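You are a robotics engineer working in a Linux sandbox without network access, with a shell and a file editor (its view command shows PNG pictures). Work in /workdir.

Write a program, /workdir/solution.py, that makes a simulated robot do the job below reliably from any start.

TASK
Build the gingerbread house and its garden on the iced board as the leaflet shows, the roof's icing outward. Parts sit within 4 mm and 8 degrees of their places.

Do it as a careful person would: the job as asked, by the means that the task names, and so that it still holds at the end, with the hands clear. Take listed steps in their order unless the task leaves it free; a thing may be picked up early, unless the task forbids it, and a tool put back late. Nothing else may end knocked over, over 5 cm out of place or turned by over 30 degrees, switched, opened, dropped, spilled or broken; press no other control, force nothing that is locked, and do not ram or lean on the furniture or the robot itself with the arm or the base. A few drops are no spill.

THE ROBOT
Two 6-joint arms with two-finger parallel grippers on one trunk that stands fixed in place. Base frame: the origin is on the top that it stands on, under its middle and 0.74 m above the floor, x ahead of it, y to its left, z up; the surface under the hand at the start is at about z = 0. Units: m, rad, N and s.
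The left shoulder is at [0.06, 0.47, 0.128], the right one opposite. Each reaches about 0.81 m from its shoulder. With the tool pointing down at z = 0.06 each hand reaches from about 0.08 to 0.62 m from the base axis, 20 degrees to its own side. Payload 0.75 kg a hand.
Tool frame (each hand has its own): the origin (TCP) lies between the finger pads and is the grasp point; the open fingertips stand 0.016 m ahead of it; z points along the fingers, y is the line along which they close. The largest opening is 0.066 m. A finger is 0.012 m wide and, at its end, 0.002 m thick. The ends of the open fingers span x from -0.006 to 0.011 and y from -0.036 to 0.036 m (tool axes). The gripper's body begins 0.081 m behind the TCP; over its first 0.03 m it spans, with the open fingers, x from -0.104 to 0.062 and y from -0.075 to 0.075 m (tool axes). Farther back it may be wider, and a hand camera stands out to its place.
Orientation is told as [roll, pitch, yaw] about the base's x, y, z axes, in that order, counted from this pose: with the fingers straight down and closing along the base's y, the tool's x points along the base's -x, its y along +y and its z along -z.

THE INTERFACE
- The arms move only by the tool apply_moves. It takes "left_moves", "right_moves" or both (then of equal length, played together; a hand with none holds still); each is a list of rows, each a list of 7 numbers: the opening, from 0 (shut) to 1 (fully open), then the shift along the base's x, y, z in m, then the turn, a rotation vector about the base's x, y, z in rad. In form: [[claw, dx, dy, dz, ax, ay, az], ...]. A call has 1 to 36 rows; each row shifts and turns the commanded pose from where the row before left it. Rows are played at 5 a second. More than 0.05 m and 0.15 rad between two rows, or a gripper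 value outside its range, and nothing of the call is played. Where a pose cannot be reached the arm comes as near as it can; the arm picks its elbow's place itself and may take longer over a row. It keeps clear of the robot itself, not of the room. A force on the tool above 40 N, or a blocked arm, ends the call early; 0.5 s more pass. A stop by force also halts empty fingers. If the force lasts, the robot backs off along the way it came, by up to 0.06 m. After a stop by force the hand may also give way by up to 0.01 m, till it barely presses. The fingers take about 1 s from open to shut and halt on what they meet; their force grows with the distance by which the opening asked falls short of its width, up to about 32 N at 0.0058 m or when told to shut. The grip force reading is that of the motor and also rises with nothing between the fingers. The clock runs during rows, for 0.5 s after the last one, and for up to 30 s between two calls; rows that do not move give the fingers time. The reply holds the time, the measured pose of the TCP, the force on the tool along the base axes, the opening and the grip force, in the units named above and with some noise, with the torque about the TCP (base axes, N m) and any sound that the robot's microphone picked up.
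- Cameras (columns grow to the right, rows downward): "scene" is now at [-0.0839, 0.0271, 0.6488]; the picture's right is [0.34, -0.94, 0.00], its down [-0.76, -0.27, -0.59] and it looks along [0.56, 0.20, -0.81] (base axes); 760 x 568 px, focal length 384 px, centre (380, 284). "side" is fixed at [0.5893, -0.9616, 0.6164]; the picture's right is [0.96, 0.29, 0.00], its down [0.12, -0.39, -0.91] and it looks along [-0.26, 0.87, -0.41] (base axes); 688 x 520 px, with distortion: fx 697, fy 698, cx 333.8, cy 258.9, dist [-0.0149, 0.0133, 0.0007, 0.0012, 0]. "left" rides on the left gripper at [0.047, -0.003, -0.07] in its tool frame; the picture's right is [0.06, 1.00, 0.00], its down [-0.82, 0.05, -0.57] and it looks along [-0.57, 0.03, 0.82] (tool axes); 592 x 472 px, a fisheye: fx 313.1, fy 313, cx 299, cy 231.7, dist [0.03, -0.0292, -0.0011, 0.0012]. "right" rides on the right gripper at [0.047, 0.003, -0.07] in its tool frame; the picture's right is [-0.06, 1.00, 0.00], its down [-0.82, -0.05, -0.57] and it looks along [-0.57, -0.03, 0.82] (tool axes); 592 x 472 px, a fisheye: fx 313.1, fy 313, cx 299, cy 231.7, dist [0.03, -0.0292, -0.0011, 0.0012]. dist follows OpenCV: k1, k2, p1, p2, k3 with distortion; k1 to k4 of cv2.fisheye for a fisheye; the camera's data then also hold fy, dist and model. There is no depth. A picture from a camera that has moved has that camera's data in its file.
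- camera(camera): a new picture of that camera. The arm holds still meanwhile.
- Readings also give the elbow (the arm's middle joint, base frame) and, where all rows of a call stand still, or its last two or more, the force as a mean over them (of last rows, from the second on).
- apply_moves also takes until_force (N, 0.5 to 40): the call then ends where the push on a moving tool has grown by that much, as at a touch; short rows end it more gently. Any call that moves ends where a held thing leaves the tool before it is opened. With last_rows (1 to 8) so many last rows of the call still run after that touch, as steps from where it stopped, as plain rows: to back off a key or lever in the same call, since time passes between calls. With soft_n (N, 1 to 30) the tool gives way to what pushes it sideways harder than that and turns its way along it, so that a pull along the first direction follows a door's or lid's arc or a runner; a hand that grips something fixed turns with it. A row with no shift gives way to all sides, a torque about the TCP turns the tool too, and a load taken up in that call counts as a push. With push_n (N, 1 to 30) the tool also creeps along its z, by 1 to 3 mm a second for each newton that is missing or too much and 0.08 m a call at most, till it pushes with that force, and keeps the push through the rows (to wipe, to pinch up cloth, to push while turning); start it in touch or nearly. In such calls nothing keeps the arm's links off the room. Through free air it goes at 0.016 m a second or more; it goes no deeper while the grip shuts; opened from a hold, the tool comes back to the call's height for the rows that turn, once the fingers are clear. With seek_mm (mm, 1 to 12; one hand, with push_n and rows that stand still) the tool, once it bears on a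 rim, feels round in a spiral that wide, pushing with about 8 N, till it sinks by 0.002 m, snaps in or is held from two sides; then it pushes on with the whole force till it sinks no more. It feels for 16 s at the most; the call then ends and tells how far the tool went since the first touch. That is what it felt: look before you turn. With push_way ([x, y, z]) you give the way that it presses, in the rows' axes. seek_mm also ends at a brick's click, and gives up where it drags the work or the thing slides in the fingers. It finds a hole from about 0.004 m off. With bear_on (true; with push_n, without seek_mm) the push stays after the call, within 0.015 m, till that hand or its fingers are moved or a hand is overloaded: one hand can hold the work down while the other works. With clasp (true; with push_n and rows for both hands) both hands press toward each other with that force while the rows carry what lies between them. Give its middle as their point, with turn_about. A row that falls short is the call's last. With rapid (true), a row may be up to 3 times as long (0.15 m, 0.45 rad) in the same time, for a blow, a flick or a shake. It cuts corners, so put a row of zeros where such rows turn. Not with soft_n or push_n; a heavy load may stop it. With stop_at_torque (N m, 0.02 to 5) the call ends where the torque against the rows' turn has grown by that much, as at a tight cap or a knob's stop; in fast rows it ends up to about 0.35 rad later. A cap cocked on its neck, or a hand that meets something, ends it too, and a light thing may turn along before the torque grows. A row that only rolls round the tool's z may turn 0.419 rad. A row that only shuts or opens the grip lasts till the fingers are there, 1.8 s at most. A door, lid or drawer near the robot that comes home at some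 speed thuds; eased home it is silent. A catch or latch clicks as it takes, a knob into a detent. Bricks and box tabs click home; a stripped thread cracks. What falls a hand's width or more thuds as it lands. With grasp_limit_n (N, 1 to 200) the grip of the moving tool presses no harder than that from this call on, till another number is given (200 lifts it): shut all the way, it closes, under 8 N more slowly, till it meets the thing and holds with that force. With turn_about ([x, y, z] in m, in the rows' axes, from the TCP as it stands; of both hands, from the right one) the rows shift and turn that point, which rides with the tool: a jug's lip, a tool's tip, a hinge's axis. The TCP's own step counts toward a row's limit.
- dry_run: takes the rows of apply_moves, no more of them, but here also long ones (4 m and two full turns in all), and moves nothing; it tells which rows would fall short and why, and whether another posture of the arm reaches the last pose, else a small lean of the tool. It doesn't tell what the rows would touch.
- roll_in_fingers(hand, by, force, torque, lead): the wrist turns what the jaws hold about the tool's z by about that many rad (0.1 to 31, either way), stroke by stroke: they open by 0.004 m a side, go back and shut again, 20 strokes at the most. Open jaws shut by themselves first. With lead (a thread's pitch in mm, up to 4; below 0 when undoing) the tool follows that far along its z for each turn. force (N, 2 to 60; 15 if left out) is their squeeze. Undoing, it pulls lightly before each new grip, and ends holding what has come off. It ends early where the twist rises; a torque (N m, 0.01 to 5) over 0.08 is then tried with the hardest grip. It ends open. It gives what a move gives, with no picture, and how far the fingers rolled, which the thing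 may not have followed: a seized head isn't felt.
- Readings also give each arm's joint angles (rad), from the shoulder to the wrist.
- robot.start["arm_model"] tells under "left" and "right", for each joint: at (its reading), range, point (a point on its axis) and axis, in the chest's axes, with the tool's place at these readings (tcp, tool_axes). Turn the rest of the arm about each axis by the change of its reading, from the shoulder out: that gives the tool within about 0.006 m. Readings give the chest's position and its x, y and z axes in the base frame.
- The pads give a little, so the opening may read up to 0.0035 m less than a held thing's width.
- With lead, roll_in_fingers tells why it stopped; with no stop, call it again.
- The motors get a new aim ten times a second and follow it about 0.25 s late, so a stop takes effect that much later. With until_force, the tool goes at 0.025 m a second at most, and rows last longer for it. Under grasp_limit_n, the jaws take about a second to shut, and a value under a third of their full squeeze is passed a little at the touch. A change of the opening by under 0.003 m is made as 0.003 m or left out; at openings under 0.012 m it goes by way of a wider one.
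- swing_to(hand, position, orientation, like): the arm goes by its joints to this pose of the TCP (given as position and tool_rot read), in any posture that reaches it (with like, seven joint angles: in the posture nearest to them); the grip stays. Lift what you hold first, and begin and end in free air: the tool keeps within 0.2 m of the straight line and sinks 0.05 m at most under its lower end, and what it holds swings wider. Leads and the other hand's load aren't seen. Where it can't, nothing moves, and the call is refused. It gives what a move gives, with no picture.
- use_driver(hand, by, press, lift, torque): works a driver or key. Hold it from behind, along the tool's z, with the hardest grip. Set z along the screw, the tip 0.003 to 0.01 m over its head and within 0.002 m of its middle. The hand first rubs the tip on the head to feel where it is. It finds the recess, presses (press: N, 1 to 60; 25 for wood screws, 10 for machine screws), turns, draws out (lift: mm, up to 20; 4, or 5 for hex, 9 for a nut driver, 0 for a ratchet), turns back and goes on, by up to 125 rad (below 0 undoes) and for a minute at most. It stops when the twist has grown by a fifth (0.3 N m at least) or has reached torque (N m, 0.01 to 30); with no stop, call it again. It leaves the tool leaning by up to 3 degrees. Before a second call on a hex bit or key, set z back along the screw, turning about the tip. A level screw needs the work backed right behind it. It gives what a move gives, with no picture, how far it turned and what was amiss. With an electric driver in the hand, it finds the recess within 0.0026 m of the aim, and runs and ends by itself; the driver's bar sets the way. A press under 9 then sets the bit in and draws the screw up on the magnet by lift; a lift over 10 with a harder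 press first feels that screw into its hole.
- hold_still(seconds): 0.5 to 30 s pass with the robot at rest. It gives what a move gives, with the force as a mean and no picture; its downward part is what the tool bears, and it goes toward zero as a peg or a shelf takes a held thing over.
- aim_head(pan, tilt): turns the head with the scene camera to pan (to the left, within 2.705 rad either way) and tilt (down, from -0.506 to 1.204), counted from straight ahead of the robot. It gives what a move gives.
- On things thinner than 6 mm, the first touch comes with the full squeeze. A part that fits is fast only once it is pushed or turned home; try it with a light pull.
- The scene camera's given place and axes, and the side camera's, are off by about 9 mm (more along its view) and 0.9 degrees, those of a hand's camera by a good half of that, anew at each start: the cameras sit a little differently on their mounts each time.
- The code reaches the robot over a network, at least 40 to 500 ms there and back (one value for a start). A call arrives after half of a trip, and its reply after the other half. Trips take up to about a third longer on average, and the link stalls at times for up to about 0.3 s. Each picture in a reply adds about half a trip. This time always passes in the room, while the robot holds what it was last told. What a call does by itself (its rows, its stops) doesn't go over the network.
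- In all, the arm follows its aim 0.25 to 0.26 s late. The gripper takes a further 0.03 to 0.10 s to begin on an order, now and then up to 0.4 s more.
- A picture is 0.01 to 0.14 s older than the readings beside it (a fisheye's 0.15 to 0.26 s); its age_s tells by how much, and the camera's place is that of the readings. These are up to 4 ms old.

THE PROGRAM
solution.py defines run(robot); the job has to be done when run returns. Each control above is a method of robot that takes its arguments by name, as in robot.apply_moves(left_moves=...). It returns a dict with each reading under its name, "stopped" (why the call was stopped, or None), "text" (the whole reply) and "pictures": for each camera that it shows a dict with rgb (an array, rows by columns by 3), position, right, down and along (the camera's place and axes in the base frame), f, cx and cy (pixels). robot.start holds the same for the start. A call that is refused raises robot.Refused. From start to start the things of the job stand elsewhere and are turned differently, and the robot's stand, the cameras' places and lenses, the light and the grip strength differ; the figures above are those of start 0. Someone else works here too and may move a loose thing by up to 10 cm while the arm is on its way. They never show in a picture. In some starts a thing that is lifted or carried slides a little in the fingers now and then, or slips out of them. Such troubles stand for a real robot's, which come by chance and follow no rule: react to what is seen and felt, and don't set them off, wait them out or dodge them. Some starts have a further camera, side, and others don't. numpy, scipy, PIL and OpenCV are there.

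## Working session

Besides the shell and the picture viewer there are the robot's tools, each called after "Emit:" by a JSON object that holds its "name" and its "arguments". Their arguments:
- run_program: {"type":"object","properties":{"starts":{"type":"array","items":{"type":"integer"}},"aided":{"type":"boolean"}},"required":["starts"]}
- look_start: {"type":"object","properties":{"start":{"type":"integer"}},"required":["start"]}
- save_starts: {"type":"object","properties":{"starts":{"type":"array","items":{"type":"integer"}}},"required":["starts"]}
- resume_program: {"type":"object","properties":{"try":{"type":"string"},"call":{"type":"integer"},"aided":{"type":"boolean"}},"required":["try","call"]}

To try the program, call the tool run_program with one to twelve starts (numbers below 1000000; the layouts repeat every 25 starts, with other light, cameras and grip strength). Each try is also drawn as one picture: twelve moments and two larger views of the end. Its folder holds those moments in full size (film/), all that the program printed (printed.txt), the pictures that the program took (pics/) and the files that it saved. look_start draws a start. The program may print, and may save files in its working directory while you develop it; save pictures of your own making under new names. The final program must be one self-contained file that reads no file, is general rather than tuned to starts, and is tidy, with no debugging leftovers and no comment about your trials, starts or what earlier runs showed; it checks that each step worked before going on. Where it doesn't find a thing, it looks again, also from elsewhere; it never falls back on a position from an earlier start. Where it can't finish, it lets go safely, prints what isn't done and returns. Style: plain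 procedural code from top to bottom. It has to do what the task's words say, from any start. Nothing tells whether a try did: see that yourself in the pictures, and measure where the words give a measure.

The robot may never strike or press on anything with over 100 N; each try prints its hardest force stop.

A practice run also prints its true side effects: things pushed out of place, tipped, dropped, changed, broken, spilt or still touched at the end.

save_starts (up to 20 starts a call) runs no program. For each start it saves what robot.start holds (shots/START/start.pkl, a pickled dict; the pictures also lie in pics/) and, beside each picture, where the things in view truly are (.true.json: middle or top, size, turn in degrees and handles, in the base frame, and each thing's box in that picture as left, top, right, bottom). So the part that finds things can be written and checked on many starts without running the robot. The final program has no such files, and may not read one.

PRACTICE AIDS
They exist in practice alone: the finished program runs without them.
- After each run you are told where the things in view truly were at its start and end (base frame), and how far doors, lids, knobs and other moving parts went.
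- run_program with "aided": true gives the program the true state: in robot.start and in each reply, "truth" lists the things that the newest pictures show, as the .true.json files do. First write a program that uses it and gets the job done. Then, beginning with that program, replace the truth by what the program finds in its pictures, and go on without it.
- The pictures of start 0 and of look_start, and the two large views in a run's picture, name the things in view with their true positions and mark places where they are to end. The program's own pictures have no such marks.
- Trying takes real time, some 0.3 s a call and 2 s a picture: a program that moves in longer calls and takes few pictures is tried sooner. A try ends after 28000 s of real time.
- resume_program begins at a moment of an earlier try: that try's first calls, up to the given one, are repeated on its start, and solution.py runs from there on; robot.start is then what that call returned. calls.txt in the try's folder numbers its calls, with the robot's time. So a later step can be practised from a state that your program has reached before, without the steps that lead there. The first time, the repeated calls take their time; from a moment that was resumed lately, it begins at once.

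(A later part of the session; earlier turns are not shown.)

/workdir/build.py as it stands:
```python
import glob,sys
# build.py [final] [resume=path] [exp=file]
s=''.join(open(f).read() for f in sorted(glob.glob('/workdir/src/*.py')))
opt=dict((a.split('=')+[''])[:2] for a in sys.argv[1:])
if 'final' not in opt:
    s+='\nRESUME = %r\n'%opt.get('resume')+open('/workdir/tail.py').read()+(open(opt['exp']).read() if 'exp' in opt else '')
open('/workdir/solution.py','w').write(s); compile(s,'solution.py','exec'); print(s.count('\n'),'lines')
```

View /workdir/v/a.png

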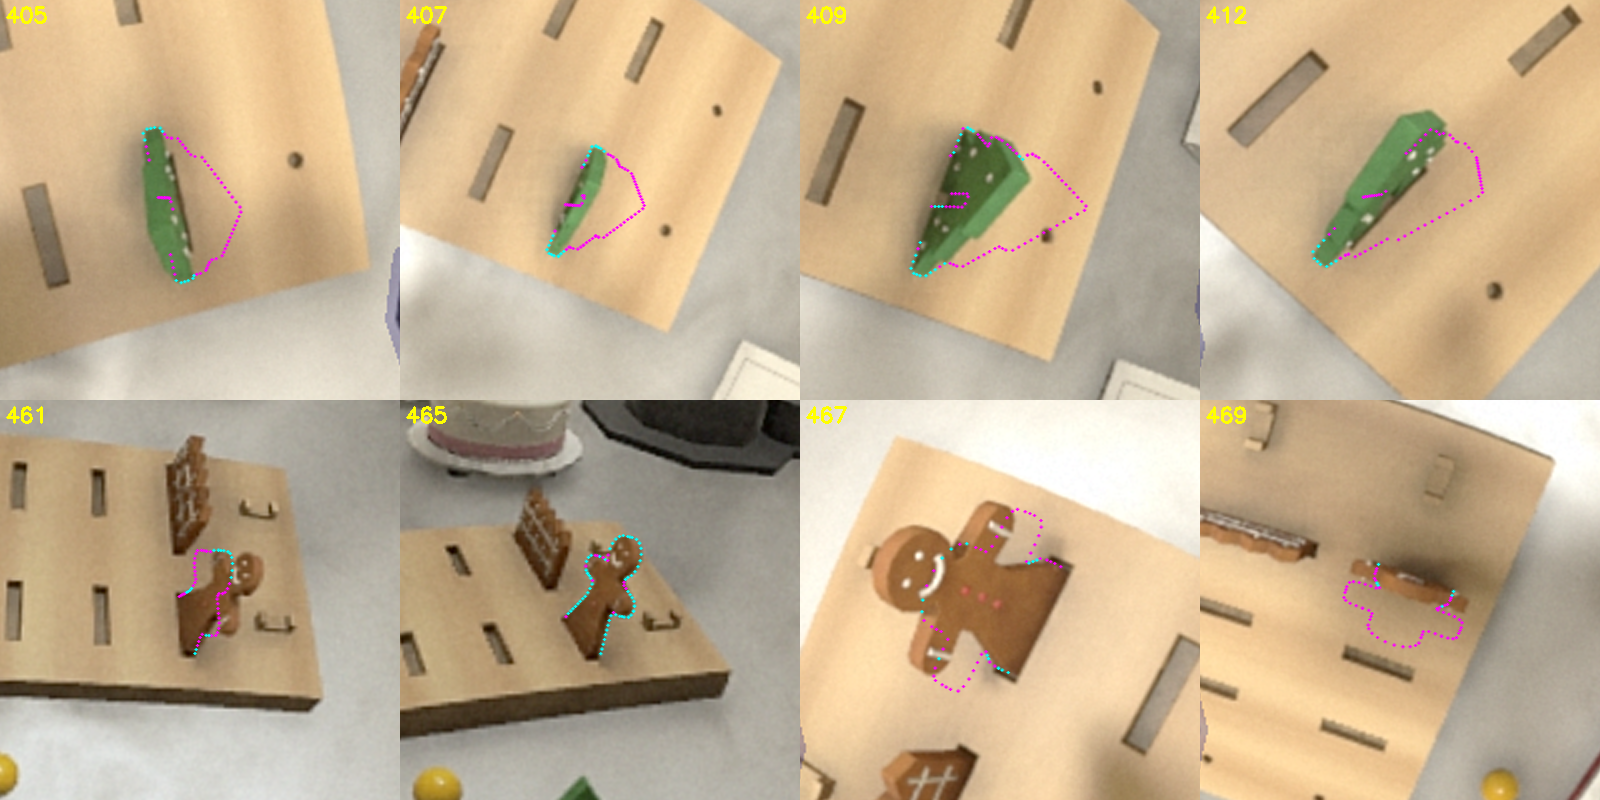

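```bash
cd /workdir && python3 build.py && grep -n '.\{121,\}' src/*.py; wc -l src/*.py solution.py; cat src/z_main.py
```

```text
2297 lines
   194 src/a_base.py
   214 src/b_shapes.py
   223 src/c_vision.py
   261 src/d_world.py
   262 src/e_motion.py
   252 src/f_look.py
   185 src/g_plan.py
   370 src/h_skills.py
   178 src/z_main.py
  2297 solution.py
  4436 total


# ---------------------------------------------------------------- the job

PATIENCE = 10                                       # how many troubles a part may give before it is left


def add_arm(hand):
    start = world.robot.start
    lens, reading = make_view(start["pictures"][hand]), joint_reading(start, hand)
    mount = inv(tool_reading(start, hand)) @ lens.pose
    joints = add_thing(hand + " joints", covariance=np.diag((np.array([1, 1, 1.5, 2.5, 2.5, 3]) * DEG) ** 2))
    home = inverse(hand, shift(0.3, 0.3 * np.sign(SHOULDER[hand][1]), 0.27) @ DOWN)
    arm = add_thing(hand, None, joints, np.eye(4), FLEX, reading=reading, offsets=np.zeros(6), sides=np.zeros(6),
                    gap=start[hand + "_finger_gap"], opening=WIDEST, mount=mount, lens=lens, home=home,
                    trail=[], refused=[])
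    arm.camera, lens.arm = add_thing(hand + " camera", None, arm, mount, spread((3, 3, 6), 0.4)), arm
    start_afresh(arm)
    pose_arm(arm)
    return arm


def add_part(name, shape, on, local, goal, entry=0.008, needs=()):
    """A part with its place in the rack or the tray, its goal on the board, how deep it goes in there, and the
    numbers of the parts that it rests on."""
    world.parts.append(add_thing(name, shape, on, local, IN_SLOT, origin=(on, local), goal=goal, entry=entry,
                                 needs=needs, lost=not on, tried=[], troubles=0))


def set_up(robot):
    vars(world).clear()
    vars(world).update(robot=robot, reply=robot.start, things=[], parts=[], covariance=np.zeros((0, 0)),
                       floor=0.17, side_wall=0.595)
    left, right = world.arms = [add_arm(hand) for hand in HANDS]
    left.other, right.other = right, left
    world.board, world.rack, world.tray = add_thing("board", BOARD), add_thing("rack", RACK), add_thing("tray", TRAY)
    rack, tray, across = world.rack, world.tray, turn("z", np.pi / 2)
    stand = [shift(0, -0.1 + 0.04 * k, 0.008) for k in range(6)]
    for k, side in enumerate((-1, 1)):
        add_part("side wall", WALL, rack, stand[k], shift(0.043 * side, 0.032, 0.008) @ across)
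    add_part("door gable", DOOR_GABLE, rack, stand[4], shift(0, -0.011, 0.016), 0.072, (0, 1))
    add_part("window gable", WINDOW_GABLE, rack, stand[5], shift(0, 0.075, 0.016), 0.072, (0, 1))
    for k, side in enumerate((-1, 1)):
        add_part("roof panel", ROOF, rack, stand[2 + k], shift(0, 0.032, 0.016) @ turn("z", side * np.pi / 2)
                 @ shift(0, -0.061, 0.0668) @ turn("x", -np.pi / 4) @ shift(y=-0.003), needs=(2, 3))
    add_part("candy stick", STICK, tray, shift(-0.06, -0.095, 0.03) @ turn("y", np.pi / 2),
             shift(0, 0.092, 0.15) @ turn("x", np.pi / 2), needs=(4, 5))
    for side in (-1, 1):
        add_part("lower tree half", LOWER_TREE, tray, shift(0.042 * side, 0, 0.0125), shift(0.107 * side, 0.02, 0.008))
    for k, side in enumerate((-1, 1)):
        add_part("pointed tree half", POINTED_TREE, tray, shift(0.042 * side, 0.045, 0.0125),
                 shift(0.107 * side, 0.02, 0.016) @ across, 0.05, (7 + k,))
    add_part("gingerbread man", MAN, tray, shift(-0.044, -0.045, 0.0125), shift(-0.058, -0.075, 0.008))
    add_part("fence", FENCE, tray, shift(0.036, -0.045, 0.0125), shift(0.058, -0.075, 0.008))
    for colour, x in HOLES.items():
        add_part(colour + " lollipop", LOLLIPOPS[colour], None, shift(0.3, 0, -1), shift(x * MM, -0.072, 0.008))
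    world.first_covariance = world.covariance.copy()


def holds_on(part):
    """The holds by which a part can be taken, with room to spare if there are such; untried ones are preferred."""
    holds = best_holds(part, [where(part)], 0.035, 0.08) or best_holds(part, [where(part)], 0.02, 0.02)
    if not holds and part.shape in RIMS:
        holds = best_holds(part, [where(part)], 0.035, 0.02, product(world.arms, rim_grips(part.shape)))
    if not holds:
        part.lost = True
        raise Trouble("it is out of reach")
    for hold in holds:
        hold.cost += 0.3 * part.tried.count(hold.grip) ** 2
    return sorted(holds, key=lambda hold: hold.cost)


def mend(part):
    """Look closely at a part on the board that seems to sit wrongly; push it to its place or take it up again."""
    part.lost = not watch(nearest_arm(part), [part, world.board], views=2)[0]
    if part.lost or is_home(part):
        return
    if is_seated(part):
        nudge(part)
    elif bears_others(part):
        raise Trouble("it sits wrongly under other parts")
    else:
        take(part, plan(part, holds_on(part), 0.1)[0])


def next_step(part):
    if part.lost:
        find_again(part)
    elif part.on in world.arms:
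        _, end, handover = plan(part, [Record(arm=part.on, grip=grip_on(part), cost=0)], 0.02)
        set_down(part, end) if end else hand_over(part, handover)
    elif part.on is world.board:
        mend(part)
    else:
        take(part, plan(part, holds_on(part), 0.1)[0])


def is_handy(part):
    """Whether a lollipop lies off the board, where it can still be taken when the house stands."""
    points = apply(inv(where(world.board)) @ where(part), part.shape.surface)
    if part.lost or part.on in world.arms or (abs(points[:, :2]) < (0.135, 0.1)).all(1).any():
        return False
    return bool(best_holds(part, [where(part)], 0.035, 0.08, more=finished_house()))


def next_step_aside(part):
    if part.lost:
        find_again(part)
    elif part.on in world.arms:
        lay_aside(part)
    else:
        take(part, holds_on(part)[0])


def attempt(part, step):
    """Do a step; if that goes wrong, say why and draw back."""
    searching = part.lost
    try:
        step(part)
        return True
    except (Trouble, world.robot.Refused) as trouble:
        print(f"{part.name}: {trouble}")
        part.troubles += 4 if searching else 1
    with suppress(Trouble, world.robot.Refused):
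        back_off()
    if sum(each.troubles for each in world.parts) >= 3 * PATIENCE:
        raise Trouble("too much has gone wrong")
    return False


def bring(part, step, is_there):
    """Take a part from wherever it is to where it should be, a step at a time, and don't keep it in the hand.

    A lollipop that gives trouble again and again is laid down and taken anew."""
    for _ in range(20):
        if is_there(part) or part.troubles >= PATIENCE:
            break
        if not attempt(part, step) and part.troubles % 3 == 0 and part.on in world.arms and is_lollipop(part):
            attempt(part, lay_aside)
    if part.on in world.arms:
        lay_aside(part)


def inspect():
    """See each part on the board once more."""
    unseen = [part for part in world.parts if part.on is world.board]
    while unseen:
        part = unseen.pop()
        arm = nearest_arm(part)
        part.lost = not watch(arm, [part, world.board])[0]
        unseen = [other for other in unseen if part.lost or is_edge_on(arm.view, other) or not sight(arm.view, other)]


def build():
    for part in world.parts[-2:]:
        bring(part, next_step_aside, is_handy)
    for _ in range(2):
        for part in world.parts:
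            if all(is_seated(world.parts[k]) for k in part.needs):
                bring(part, next_step, is_home)
        inspect()
        if all(is_home(part) for part in world.parts):
            break


def run(robot):
    set_up(robot)
    try:
        survey()
        build()
    except (Trouble, robot.Refused) as trouble:
        print(f"Stopped: {trouble}")
    for arm in world.arms:
        with suppress(Trouble, robot.Refused):
            lay_aside(load_of(arm)) if load_of(arm) else back_off()
            travel(arm, arm.home, WIDEST)
    left_over = [part.name for part in world.parts if not is_home(part)]
    print("Not done: " + ", ".join(left_over) if left_over else "The house and its garden are built.")
```

```bash
cd /workdir && cat src/f_look.py
```

```text
# ---------------------------------------------------------------- looking around

def viewpoints(arm, point, distances, steepest=0.25, coming=()):
    """Postures with room around them from which the camera looks at a point, between its fingers."""
    tree, found = scenery_for(arm, coming), []
    for _ in range(2500):
        way = unit(RANDOM.standard_normal(3))
        way[2] = -abs(way[2])
        if way[2] > -steepest:
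            continue
        eye = from_axes(RANDOM.standard_normal(3), way, point - way * RANDOM.uniform(*distances))
        q = reach(arm, eye @ turn("x", -18 * DEG) @ inv(arm.camera.local))
        if q is not None and abs(q[3]) < 1.4 and room(arm, [q], WIDEST, tree)[0] > 0.028:
            found.append(q)
            if len(found) == 40:
                break
    return found


def view_worth(arm, q, things):
    """How much a picture from a posture would add to what is known of a part, and of its place on a second thing."""
    view, tool = Record(**vars(arm.lens)), forward(arm.name, q)
    view.pose = tool @ arm.camera.local
    mask_hands(view, tool, WIDEST)
    part, noise, worth = things[0], 0, 0
    for thing in things:
        (edges, own), pose = figure(thing), where(thing)
        slope = contour(view, edges, pose, in_the_way(thing) + [(a, pose @ b, c, d) for a, b, c, d in own]).slope
        information = slope.T @ slope * 300 / (60 + len(slope)) + inv(spread(8, 8))
        noise += carried(inv(where(part)) @ pose, inv(information) + blur_of(view, thing))
        worth += 3 * np.log(min(len(slope) + 1, 60 if thing is part else 150))
    prior = doubt(part, things[1] if things[1:] else arm.camera) + part.leeway / 25
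    return worth - 2 * is_edge_on(view, part) - np.linalg.slogdet(inv(inv(prior) + inv(noise)) + spread(0.25, 0.4))[1]


def look(arm, *things):
    """Take a picture and learn from it; tells for each of the things whether it shows."""
    view = photograph(arm)
    return [sight(view, thing) for thing in things]


def watch(arm, things, coming=(), views=1):
    """Bring a free hand's camera to where it sees things well, and look, till each has shown in so many views."""
    middle = middle_of(things[0])
    options = viewpoints(arm, middle, (0.13, 0.25), 0.1, coming)
    options += viewpoints(arm, middle, (0.25, 0.42), 0.1, coming)[:20]
    if room(arm, [arm.q], WIDEST, scenery_for(arm, coming))[0] > 0.025 and arm.opening == WIDEST:
        options.append(arm.q)
    seen = np.zeros(len(things), int)
    for _ in range(views + 3):
        if not options or seen.min() >= views:
            break
        best = max(options, key=lambda q: view_worth(arm, q, things) - 0.3 * norm(q - arm.q))
        with suppress(NoWay):
            if best is not arm.q:
                travel(arm, best, WIDEST)
            seen += look(arm, *things[::-1])[::-1]
        options = [q for q in options if apart(forward(arm.name, q), forward(arm.name, best))[0] > 0.05]
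    return seen > 0


def nearest_arm(part):
    """The free hand that is nearest to a part."""
    return min(world.arms, key=lambda arm: (bool(load_of(arm)), norm(SHOULDER[arm.name] - middle_of(part))))


def look_down(point):
    """A picture of a spot on the table from high above, by the nearer free hand that can take one."""
    for arm in sorted(world.arms, key=lambda arm: norm(SHOULDER[arm.name][:2] - point[:2])):
        options = [] if load_of(arm) else viewpoints(arm, np.r_[point[:2], 0], (0.33, 0.42), 0.85)
        options.sort(key=lambda q: norm(q - arm.q) + 4 * (forward(arm.name, q) @ arm.camera.local)[2, 2])
        for q in options[:3]:
            with suppress(NoWay):
                travel(arm, q, WIDEST)
                return photograph(arm)
    return None


def spots_around(point, step):
    return [point[:2] + step * np.array(way) for way in ((0, 0), (0, 0), (0, 1), (0, -1), (1, 0), (-1, 0))]


def find_fixture(thing, near):
    """Find the board, the rack or the tray, looking from one place after another."""
    headings = heading(thing.local) + np.arange(-25, 26) * 3 * DEG if is_found(thing) else np.arange(120) * 3 * DEG
    for spot in spots_around(near, 0.11):
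        view = look_down(spot)
        if view:
            sight_fingers(view)
            if discover(view, thing, spot, 0.15, headings, 120):
                return view
    raise Trouble(f"the {thing.name} can't be found")


def sight_fixtures(view):
    for thing in (world.board, world.rack, world.tray):
        if is_found(thing):
            sight(view, thing)


def calibrate(views):
    """Learn the errors of the joints and the cameras' mounts from pictures taken in very different postures."""
    for arm, things in zip(world.arms, ((world.board, world.rack), (world.tray, world.board))):
        taken = [arm.q]
        for k in range(6):
            options = viewpoints(arm, where(things[k % 2])[:3, 3], (0.28, 0.42), 0.55)
            if options:
                taken.append(max(options, key=lambda q: min(norm((q - done) * (2, 2, 2, 1, 1, 0.4)) for done in taken)))
                travel(arm, taken[-1], (WIDEST, 0.04, WIDEST)[k % 3])
                views.append(photograph(arm))
                sight_fingers(views[-1])
                sight_fixtures(views[-1])
        travel(arm, arm.home, WIDEST)
    world.covariance = world.first_covariance.copy()
    for view in views:
        recall(view)
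        sight_fingers(view)
        sight_fixtures(view)


def recall(view):
    """Bring the arms' model to where they stood for a view."""
    for arm, reading in zip(world.arms, view.readings):
        note_joints(arm, reading)
    view.pose = where(view.arm.camera)
    mask_hands(view, where(view.arm), view.gap)


def is_lollipop(part):
    return part.shape in LOLLIPOPS.values()


def is_screened(part, eye, points):
    """Whether another thing is between the eye and any of some points."""
    return any(hits(shape, place, eye, points, False).any() for shape, place, _, _ in in_the_way(part))


def spot_lollipop(view, part, share):
    """Search a view for a lollipop that rests on something, with its collar and its ball in sight."""
    results = []
    for pose in lying_lollipops(view, part.shape.cue):
        collar, ball = apply(pose, np.outer((0.011, 0.057), UP))
        rests = all(end[2] < 0.016 or is_screened(part, end, [end - 0.016 * UP]) for end in (collar, ball))
        if rests and not is_screened(part, view.pose[:3, 3], [collar, ball]):
            results.append(fit(view, part.shape.edges, pose, 2 * LYING + shakiness(view, pose)))
    result = max(results, key=lambda each: each.count * each.share, default=None)
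    if not (result and is_good(result, 20, share)):
        return False
    put(part, None, result.pose, 4 * LYING, LYING)
    absorb(view, part, result)
    return True


def fallen_poses(view, part, spot):
    """Poses in which a part may have come to rest near a spot: lying anyhow, or toppled across its slot."""
    poses = []
    for level, lean in product((0, 0.02), [90] if part.shape is STICK else range(-60, 121, 15)):
        resting = turn("x", lean * DEG) @ shift(*-part.shape.surface.mean(0))
        resting = shift(z=level - apply(resting, part.shape.surface)[:, 2].min()) @ resting
        headings = np.arange(0, 360, 6) * DEG if lean > 60 else heading(where(part)) + np.arange(-12, 13, 6) * DEG
        if level or lean > 60:
            places = search([view], moved_edges(resting, part.shape.edges), spot, 0.12, headings)
            poses += [place @ resting for place in places[:3]]
    return poses


def has_room(part, pose):
    """Whether a part could be at a pose without running into the other things."""
    points = apply(pose, part.shape.surface)
    others = [apply(where(other), other.shape.surface) for other in world.parts if other is not part and not other.lost]
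    taken = (cKDTree(np.vstack(others)).query(points)[0] < 0.0025) | (points[:, 2] < -0.004)
    for fixture in (world.board, world.rack, world.tray):
        taken |= (abs(apply(inv(where(fixture)), points)) < fixture.shape.surface.max(0) - 0.003).all(1)
    return taken.mean() < 0.2


def spot_fallen(view, part, spot):
    """Search a view for a part that has fallen near a spot."""
    (edges, own), unsure = figure(part), spread(4, 5, part.shape.surface.mean(0))
    results = [fit(view, edges, pose, unsure + shakiness(view, pose), in_the_way(part), own)
               for pose in fallen_poses(view, part, spot)]
    results = [each for each in results if is_good(each, 30) and has_room(part, each.pose)]
    if results:
        result = max(results, key=lambda each: each.count * each.share ** 2)
        put(part, None, result.pose, unsure, unsure / 6)
        absorb(view, part, result)
    return bool(results)


def put_out_of_sight(part):
    """Keep only a part's last place and heading, below the table, where it is in nothing's way."""
    put(part, None, shift(*middle_of(part)[:2], -1) @ turn("z", heading(where(part))), LYING)


def find_loose(part):
    """Find a part that lies somewhere, looking from one place after another, and make sure of it from nearer by."""
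    near, before = middle_of(part)[:2], (part.on, part.local, part.leeway)
    everywhere = sorted(product((0.17, 0.42), (-0.2, 0.0, 0.2, 0.4)), key=lambda spot: norm(near - spot))
    for spot in spots_around(near, 0.05)[1:] + list(np.array(everywhere)):
        put_out_of_sight(part)
        view = look_down(spot)
        if view and (spot_lollipop(view, part, 0.5) if is_lollipop(part) else spot_fallen(view, part, spot)):
            part.lost = not watch(nearest_arm(part), [part], views=2)[0]
        if not part.lost:
            return
        put(part, *before)


def find_side_wall(views):
    """Measure where the table meets the wall behind the rack, by the step in colour along that line."""
    first = max(0.56, apply(where(world.rack), RACK.surface)[:, 1].max() + 0.01)
    lines_y = np.arange(first, 0.85, 0.002)
    points = box(np.arange(100, 560, 6), lines_y / MM, [0]).reshape(-1, len(lines_y), 3)
    total, weight = np.zeros(len(lines_y)), np.full(len(lines_y), 2)
    for view in views:
        spots = pixels(view, points)
        shown = in_frame(view, spots) & (sample(view.hidden, spots, 0) == 0)
        for part in stock(world.rack):
            shown[shown] = ~hits(part.shape, where(part), view.pose[:3, 3], points[shown], False)
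        slopes = gaussian_filter1d(np.log(sample(view.rgb, spots) + 12), 1.5, axis=1, order=1)
        steps = np.ma.median(np.ma.array(slopes, mask=~np.dstack([shown] * 3)), 0).filled(0)
        enough = shown.sum(0) >= 20
        total += enough * norm(steps - gaussian_filter1d(steps, 6, axis=0), axis=1)
        weight += enough
    strength = total / weight
    world.side_wall = lines_y[strength.argmax()] + 0.006 if strength.max() > 0.008 else max(world.side_wall, first)


def survey():
    """Find everything, with the hands kept high until the arms' errors are known."""
    for arm in world.arms[::-1]:
        travel(arm, arm.home, WIDEST)
    views = [find_fixture(thing, near) for thing, near in
             ((world.board, (0.27, 0.18)), (world.rack, (0.33, 0.46)), (world.tray, (0.3, -0.12)))]
    calibrate(views)
    for part, view in product(world.parts[-2:], views[::-1]):
        recall(view)
        if part.lost:
            part.lost = not spot_lollipop(view, part, 0.75)
        else:
            sight(view, part)
    for near in ((0.56, 0.15), (0.6, -0.3)):
        leaflet_pose = search(views, LEAFLET.edges, np.array(near), 0.15, np.arange(-108, -70, 3) * DEG)[0]
        add_thing("leaflet", LEAFLET, None, leaflet_pose, NUDGE)
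    set_gap(world.arms[0], WIDEST, 1)
    find_side_wall(views)
    for part in world.parts[-2:]:
        if part.lost:
            find_loose(part)
    world.floor = 0.0
```

```bash
cd /workdir && cat src/h_skills.py
```

```text
# ---------------------------------------------------------------- taking and setting parts

PLACED = spread(1.2, (2, 1, 1))                     # how a part may settle when it is let go
GENTLE, FULL = 10, 200                              # limits to a grip, in N
ASIDES = np.array([(0, 0), (0, 0), (1.5, 1.5), (-1.5, -1.5), (-1.5, 1.5), (1.5, -1.5)]) * MM


def off_goal(part):
    """How the middle of a part is shifted from its goal, along the board's axes, and by what angle it is turned."""
    middle = shift(z=part.shape.height / 2)
    goal, pose = part.goal @ middle, inv(where(world.board)) @ where(part) @ middle
    angles = [apart(goal, pose @ inv(middle) @ like @ middle)[1] for like in likenesses(part.shape)]
    if part.shape.round:
        along = goal[:3, 2] @ pose[:3, 2]
        angles = [np.arccos(min(abs(along) if part.shape is STICK else along, 1))]
    return pose[:3, 3] - goal[:3, 3], min(angles)


def is_seated(part):
    """Whether a part rests where it should, though a roof panel or the stick may be off along the ridge."""
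    if part.on is not world.board or part.lost:
        return False
    off, angle = off_goal(part)
    if part.shape in (ROOF, STICK):
        return norm(off[::2]) < 0.005 and abs(off[1]) < 0.014 and angle < 7 * DEG
    return norm(off) < 0.0035 and angle < 7 * DEG


def is_home(part):
    return is_seated(part) and (part.shape not in (ROOF, STICK) or abs(off_goal(part)[0][1]) < 0.0025)


def bears_others(part):
    return any(other.on is world.board and world.parts.index(part) in other.needs for other in world.parts)


def find_again(part):
    """Look for a part that wasn't where it should be: there once more, on its support if that has moved, and around."""
    if part.on:
        seen, support_seen = watch(nearest_arm(part), [part, part.on])
        if not support_seen:
            with suppress(Trouble):
                find_fixture(part.on, where(part.on)[:3, 3])
                seen, _ = watch(nearest_arm(part), [part, part.on])
        part.lost = not seen
    if part.lost and not bears_others(part):
        find_loose(part)
    if part.lost:
        raise Trouble("it can't be found")


def lose(part):
    """Note that a part has left the fingers; right over its first place or its goal, it may have fallen in."""
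    middle, part.lost = middle_of(part), True
    for support, place in filter(lambda seat: seat[0], (part.origin, (world.board, part.goal))):
        if norm((apply(where(support) @ place, part.shape.surface.mean(0)) - middle) * (1, 1, 0.1)) < 0.015:
            return put(part, support, place, IN_SLOT)
    put_out_of_sight(part)


def check_grip(arm, part):
    if not is_gripped(arm, part.grip):
        lose(part)
        raise Trouble("it slipped out of the fingers")


def grip_on(part):
    """The grip as it has turned out."""
    return Record(**{**vars(part.grip), "pose": inv(part.local)})


def is_gripped(arm, grip):
    return max(grip.width - 0.0055, 0.0006) < arm.gap < grip.width + 0.001


def close_on(arm, part, grip):
    """Shut the fingers on a part, which centres it and lays it flat against the pads."""
    ball = grip.width > 0.02
    off = to_vector(inv(where(arm) @ PINCH) @ where(part) @ grip.pose @ PINCH) * (1, 0, 1, ball, 1, ball)
    set_gap(arm, 0, 2)
    if not is_gripped(arm, grip):
        set_gap(arm, grip.gap)
        glide(arm, where(arm) @ grip.back)
        part.lost = part.on not in world.arms
        raise Trouble("the fingers missed it")
    part.grip = grip
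    local = PINCH @ from_vector(off) @ inv(grip.pose @ PINCH)
    sliding = spread((2.5, 0.15, 2.5), 3 if ball else (0.4, 3, 0.4))
    sliding = carried(inv(local) @ PINCH, sliding)
    put(part, arm, local, sliding / 2, sliding)


def come_to(arm, part, grip):
    """Bring the open fingers around a part, looking on the way."""
    things = [part.on] * (part.on in (world.board, world.rack, world.tray)) + [part]
    travel(arm, reach(arm, where(part) @ grip.pose @ grip.back), grip.gap)
    if not any(look(arm, *things)) and things[1:]:
        part.lost = True
        raise Trouble("it isn't where it was")
    settle(arm, where(part) @ grip.pose @ grip.back @ shift(z=0.008), 0.002)
    glide(arm, where(part) @ grip.pose)
    if (inv(where(part) @ grip.pose) @ where(arm))[2, 3] > -0.006:
        settle(arm, where(part) @ grip.pose, 0.0016, 2)
    look(arm, *things)
    if apart(where(arm), where(part) @ grip.pose)[0] > 0.0045:
        glide(arm, where(arm) @ grip.back)
        raise Trouble("the fingers didn't get around it")


def take(part, hold):
    """Make sure that a part is still there, grip it and lift it straight up."""
    arm, support = hold.arm, part.on
    part.tried.append(hold.grip)
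    part.local = part.local @ inv(where(part)) @ hold.pose
    if not watch(arm, [part, support] if support else [part])[0]:
        part.lost = True
        raise Trouble("it isn't where it was")
    come_to(arm, part, hold.grip)
    close_on(arm, part, hold.grip)
    if support:
        loosen(support, NUDGE / 16)
    lift(arm)
    check_grip(arm, part)


def lift(arm):
    """Raise a hand straight up, gently at first, by as much of 0.1 m as it can reach."""
    paths = [lines(arm, [shift(z=rise) @ where(arm)], 0.004) for rise in (0.1, 0.08, 0.06, 0.045, 0.03, 0.015)]
    if not any(paths):
        raise Trouble(f"the {arm.name} hand can't go up from there")
    path = next(filter(None, paths))
    follow(arm, path[:3] + path[::-4][::-1])


def back_off():
    """Take the hands out of tight places: straight up with a part, else back along the fingers."""
    for arm in sorted(world.arms, key=lambda arm: bool(load_of(arm))):
        if load_of(arm) and not is_gripped(arm, load_of(arm).grip):
            lose(load_of(arm))
        if room(arm, [arm.q], arm.gap, scenery_for(arm), held(arm))[0] < 0.01:
            lift(arm) if load_of(arm) else glide(arm, where(arm) @ shift(z=-BACK))


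def hand_over(part, handover):
    """Pass a part to the other hand; both grip gently while they share it, since two firm grips could snap it."""
    giver, taker = part.on, part.on.other
    travel(giver, handover.q)
    check_grip(giver, part)
    loosen(part, part.leeway / 2)
    if not watch(taker, [part], views=2)[0]:
        raise Trouble("it can't be seen in the hand")
    part.local, given = part.local @ handover.like, part.grip
    come_to(taker, part, handover.grip)
    try:
        for arm in world.arms:
            set_squeeze(arm, GENTLE)
        close_on(taker, part, handover.grip)
        set_gap(giver, given.gap)
    finally:
        for arm in (taker, giver):
            set_squeeze(arm, FULL)
    glide(giver, where(giver) @ given.back)
    travel(giver, giver.home)
    check_grip(taker, part)


def tool_for(part, pose):
    """The tool pose that holds a part at a pose on the board."""
    return where(world.board) @ pose @ inv(part.local)


def sunk(part, goal):
    """How far the highest corner of a held part's foot is above its goal."""
    foot = part.shape.surface[part.shape.surface[:, 2] < 1e-6]
    return apply(inv(where(world.board)) @ where(part), foot)[:, 2].max() - goal[2, 3]


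def line_up(arm, part, pose):
    """Hold a part at a pose just over its place, as the cameras of both hands see it."""
    settle(arm, tool_for(part, shift(z=0.006) @ pose), 0.001, 2)
    look(arm, world.board, part)
    settle(arm, tool_for(part, pose), 0.001, 1)
    look(arm.other, world.board, part)
    settle(arm, tool_for(part, pose), 0.0006)


def rocking(part, goal, cock, lean):
    """The poses by which a plate enters its slot: one corner of its foot first, which slides across the slot until
    it catches, then along it to its end."""
    foot = part.shape.outline[part.shape.outline[:, 1] == 0, 0].max()
    signs = np.sign([cock, lean, 1])
    corner = shift(*signs * (foot, part.shape.half, 0))
    return [goal @ shift(*signs * place * MM)
            @ corner @ turn("x", -leaning * lean) @ turn("y", cocking * cock) @ inv(corner)
            for place, cocking, leaning in (((-3, -2.3, 11), 1, 1), ((-3, -2.3, 5.5), 1, 1), ((-3, 2.3, 4.5), 1, 1),
                                            ((1, 0.5, 3), 1, 0.3), ((0.7, 0, 2), 0.1, 0))]


def way_in(arm, part, goal):
    """The poses on the board by which a part goes in, from just over its place on."""
    if part.shape in (ROOF, STICK):
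        return [shift(z=0.004) @ goal]
    if part.entry > 0.01 or part.shape.round:
        return [shift(z=part.entry + above) @ goal for above in (0.003, -0.005, -0.035) if part.entry + above > 0]
    tree = scenery([part, world.board])
    for share in (1, 0.6, 0.25):
        ways = [rocking(part, goal, cock * share * DEG, lean * share * DEG) for cock, lean in product((7, -7), (8, -8))]
        holds = [try_hold(arm, grip_on(part), where(world.board) @ way[1], 0.015, tree, 0.04) for way in ways]
        if any(holds):
            return ways[holds.index(min(filter(None, holds), key=lambda hold: hold.cost))]
    return rocking(part, goal, 0.5 * DEG, 0.5 * DEG)


def insert(arm, part, goal, way):
    """Lower a part into its slot, its hole or the notches of the parts below; tells whether it went in."""
    line_up(arm, part, way[0])
    for pose in way[1:] + [goal]:
        glide(arm, tool_for(part, pose), step=0.004 if part.entry < 0.01 else 0.005, touching=True)
    loosen(part, part.leeway / 2)
    look(arm.other, world.board, part)
    short = sunk(part, goal)
    if 0.0015 < short < min(0.8 * part.entry, 0.015):
        glide(arm, shift(z=-short) @ tool_for(part, goal), touching=True)
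    return sunk(part, goal) < 0.005


def lay_roof(arm, part, goal):
    """Stand a roof panel in its hooks, then let it sink on the inner finger, which is drawn out from under it."""
    glide(arm, tool_for(part, goal), step=0.002, touching=True)
    standing, tool = where(world.board) @ goal, where(arm)
    outward = -standing[:3, 1]
    opened = shift(*(0.003 * outward)) @ tool
    tip = apply(opened @ PINCH, (0, 0, 0.008)) - 0.0065 * outward
    edge = apply(where(world.board) @ part.goal @ steeper(5 * DEG), (apply(inv(standing), tip)[0], 0.003, 0.084))
    drawn = shift(*(edge - tip)) @ opened
    glide(arm, opened, opened, opened, openings=0.013, touching=True)
    glide(arm, drawn, drawn @ shift(z=-0.005), step=0.002, touching=True)


def is_inside_out(view, part):
    """Whether a view shows a roof panel's icing on the face that was taken for the plain one, or the reverse."""
    side = np.sign(apply(inv(where(part)), view.pose[:3, 3])[1])
    spots = pixels(view, apply(where(part), box(np.arange(-52, 53), [3 * side], np.arange(10, 75))))
    shown = in_frame(view, spots) & (sample(view.hidden, spots, 0) == 0)
    if is_edge_on(view, part) or shown.mean() < 0.5:
        return False
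    blue = np.log(sample(view.rgb[..., 2], spots[shown]) + 12)
    icing = np.mean(blue > np.quantile(blue, 0.25) + 0.5)
    return icing < 0.03 if side < 0 else icing > 0.2


def let_go(arm, part, pose):
    """Draw the open hand back from a part on the board, and look at how that rests."""
    put(part, world.board, pose, PLACED)
    glide(arm, where(arm) @ part.grip.back, step=0.007)
    seen = [look(each, world.board, part)[1] for each in (arm, arm.other)]
    if part.shape in (ROOF, STICK) or not all(seen) and not is_home(part):
        seen.append(watch(arm, [part, world.board])[0])
    part.lost = not any(seen)


def show(part, coming):
    """Let the free hand see a held part and the board; where the house hides the part, raise it for that."""
    arm, board = part.on, world.board
    check_grip(arm, part)
    loosen(part, part.leeway / 2)
    seen, board_seen = watch(arm.other, [part, board], coming, 2)
    if not seen:
        lift(arm)
        seen = watch(arm.other, [part, board], coming, 2)[0]
        travel(arm, coming[0])
        board_seen = watch(arm.other, [part, board], coming)[1]
    if not board_seen:
        find_fixture(board, where(board)[:3, 3])
    if not (seen and board_seen):
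        raise Trouble("it can't be seen over its place")


def centre(arm, part, goal):
    """Hold a part that crosses others exactly in its place, so that it doesn't leave them leaning."""
    pose = shift(z=0.0015) @ goal
    settle(arm, tool_for(part, pose), 0.0008, 2)
    look(arm.other, world.board, part)
    settle(arm, tool_for(part, pose), 0.0008, 2)


def set_down(part, hold):
    """Carry a part over its place, line it up by both cameras, set it there and let go."""
    arm, goal = hold.arm, inv(where(world.board)) @ hold.pose
    way = way_in(arm, part, goal)
    tools = [tool_for(part, pose) for pose in (shift(z=part.entry + 0.02) @ goal, way[0], goal)]
    coming = [reach(arm, tool, hold.q) for tool in tools + [tools[2] @ hold.grip.back]]
    travel(arm, coming[0])
    show(part, coming)
    if part.shape is ROOF:
        if is_inside_out(arm.other.view, part):
            put(part, arm, part.local @ FLIPS[1], part.leeway)
            raise Trouble("its icing faces inward")
        line_up(arm, part, way[0])
        lay_roof(arm, part, goal)
        return let_go(arm, part, part.goal)
    if part.shape is STICK:
        line_up(arm, part, way[0])
        settle(arm, tool_for(part, goal), 0.0007, 2)
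    else:
        for aside in ASIDES:
            if insert(arm, part, goal, [goal @ shift(*aside) @ inv(goal) @ pose for pose in way]):
                break
            glide(arm, shift(z=part.entry + 0.015 - sunk(part, goal)) @ where(arm), step=0.005)
            show(part, coming)
        else:
            raise Trouble("it doesn't go in")
        if part.entry > 0.01:
            centre(arm, part, goal)
    set_gap(arm, part.grip.gap)
    let_go(arm, part, part.goal if part.shape is STICK else goal)


def nudge(part):
    """Push a roof panel or the stick along the ridge to its place, by its end, with shut fingers."""
    board, off = world.board, off_goal(part)[0]
    way = -np.sign(off[1]) * np.array([0, 1.0, 0])
    half_length = 0.06 if part.shape is STICK else 0.062
    end = apply(part.goal, (0, 0, part.shape.height / 2)) + off * (1, 0, 1) - way * half_length
    tips, tree, holds = finger(FINGER[:4], 0, 1), scenery(), []
    for arm, lean, roll in product(world.arms, range(35, 81, 15), range(0, 360, 45)):
        tool = from_axes(way, way * np.sin(lean * DEG) - UP * np.cos(lean * DEG), end) @ turn("z", roll * DEG)
        tool = tool @ shift(-PINCH_X, 0, -0.015)
        tool = shift(*(-way * ((apply(tool, np.r_[tips, tips * (1, -1, 1)]) - end) @ way).max())) @ tool
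        before = shift(*(-way * (abs(off[1]) + 0.008))) @ tool
        grip = Record(pose=before, back=shift(z=-BACK), gap=0.0, cost=0.0, end=tool)
        holds.append(try_hold(arm, grip, where(board), 0, tree, 0.08))
    if not any(holds):
        raise Trouble("its end is out of reach")
    hold = min(filter(None, holds), key=lambda hold: hold.cost)
    arm, part.grip = hold.arm, hold.grip
    travel(arm, reach(arm, where(board) @ part.grip.pose @ part.grip.back), 0.0)
    look(arm, board, part)
    settle(arm, where(board) @ part.grip.pose, 0.001)
    glide(arm, where(board) @ part.grip.end, step=0.002, touching=True)
    settle(arm, where(board) @ part.grip.end, 0.001, 1)
    glide(arm, where(board) @ part.grip.pose)
    let_go(arm, part, shift(*off / 2) @ part.goal)


def lay_aside(part):
    """Lower a held part onto a free spot of the table, if possible tilted as it is, and let go of it there."""
    arm, grip, tree, holds = part.on, grip_on(part), scenery([part], finished_house()), []
    for k in range(900):
        if k == 600 and holds:
            break
        pose = turn("z", RANDOM.uniform(-np.pi, np.pi)) @ (where(part) if k < 600 else DOWN @ part.local)
        points = np.vstack([apply(pose, part.shape.surface), apply(pose @ grip.pose, FINGER + 0.002 * UP)])
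        spot = (*RANDOM.uniform((0.1, -0.25), (0.5, 0.4)) - pose[:2, 3], 0.001 - points[:, 2].min())
        free = min(tree.query(points[:-len(FINGER)] + spot)[0].min(), 0.04)
        hold = free > 0.012 and try_hold(arm, grip, shift(*spot) @ pose, 0.04, tree, 0.15)
        if hold:
            hold.cost -= 100 * free
            holds.append(hold)
    if not holds:
        raise Trouble("there is no free spot to lay it on")
    pose = min(holds, key=lambda hold: hold.cost).pose
    travel(arm, reach(arm, shift(z=0.04) @ pose @ grip.pose))
    glide(arm, pose @ grip.pose, step=0.005, touching=True)
    set_gap(arm, grip.gap)
    put(part, None, where(part), LYING)
    glide(arm, where(arm) @ grip.back)
    part.lost = not look(arm, part)[0]
```

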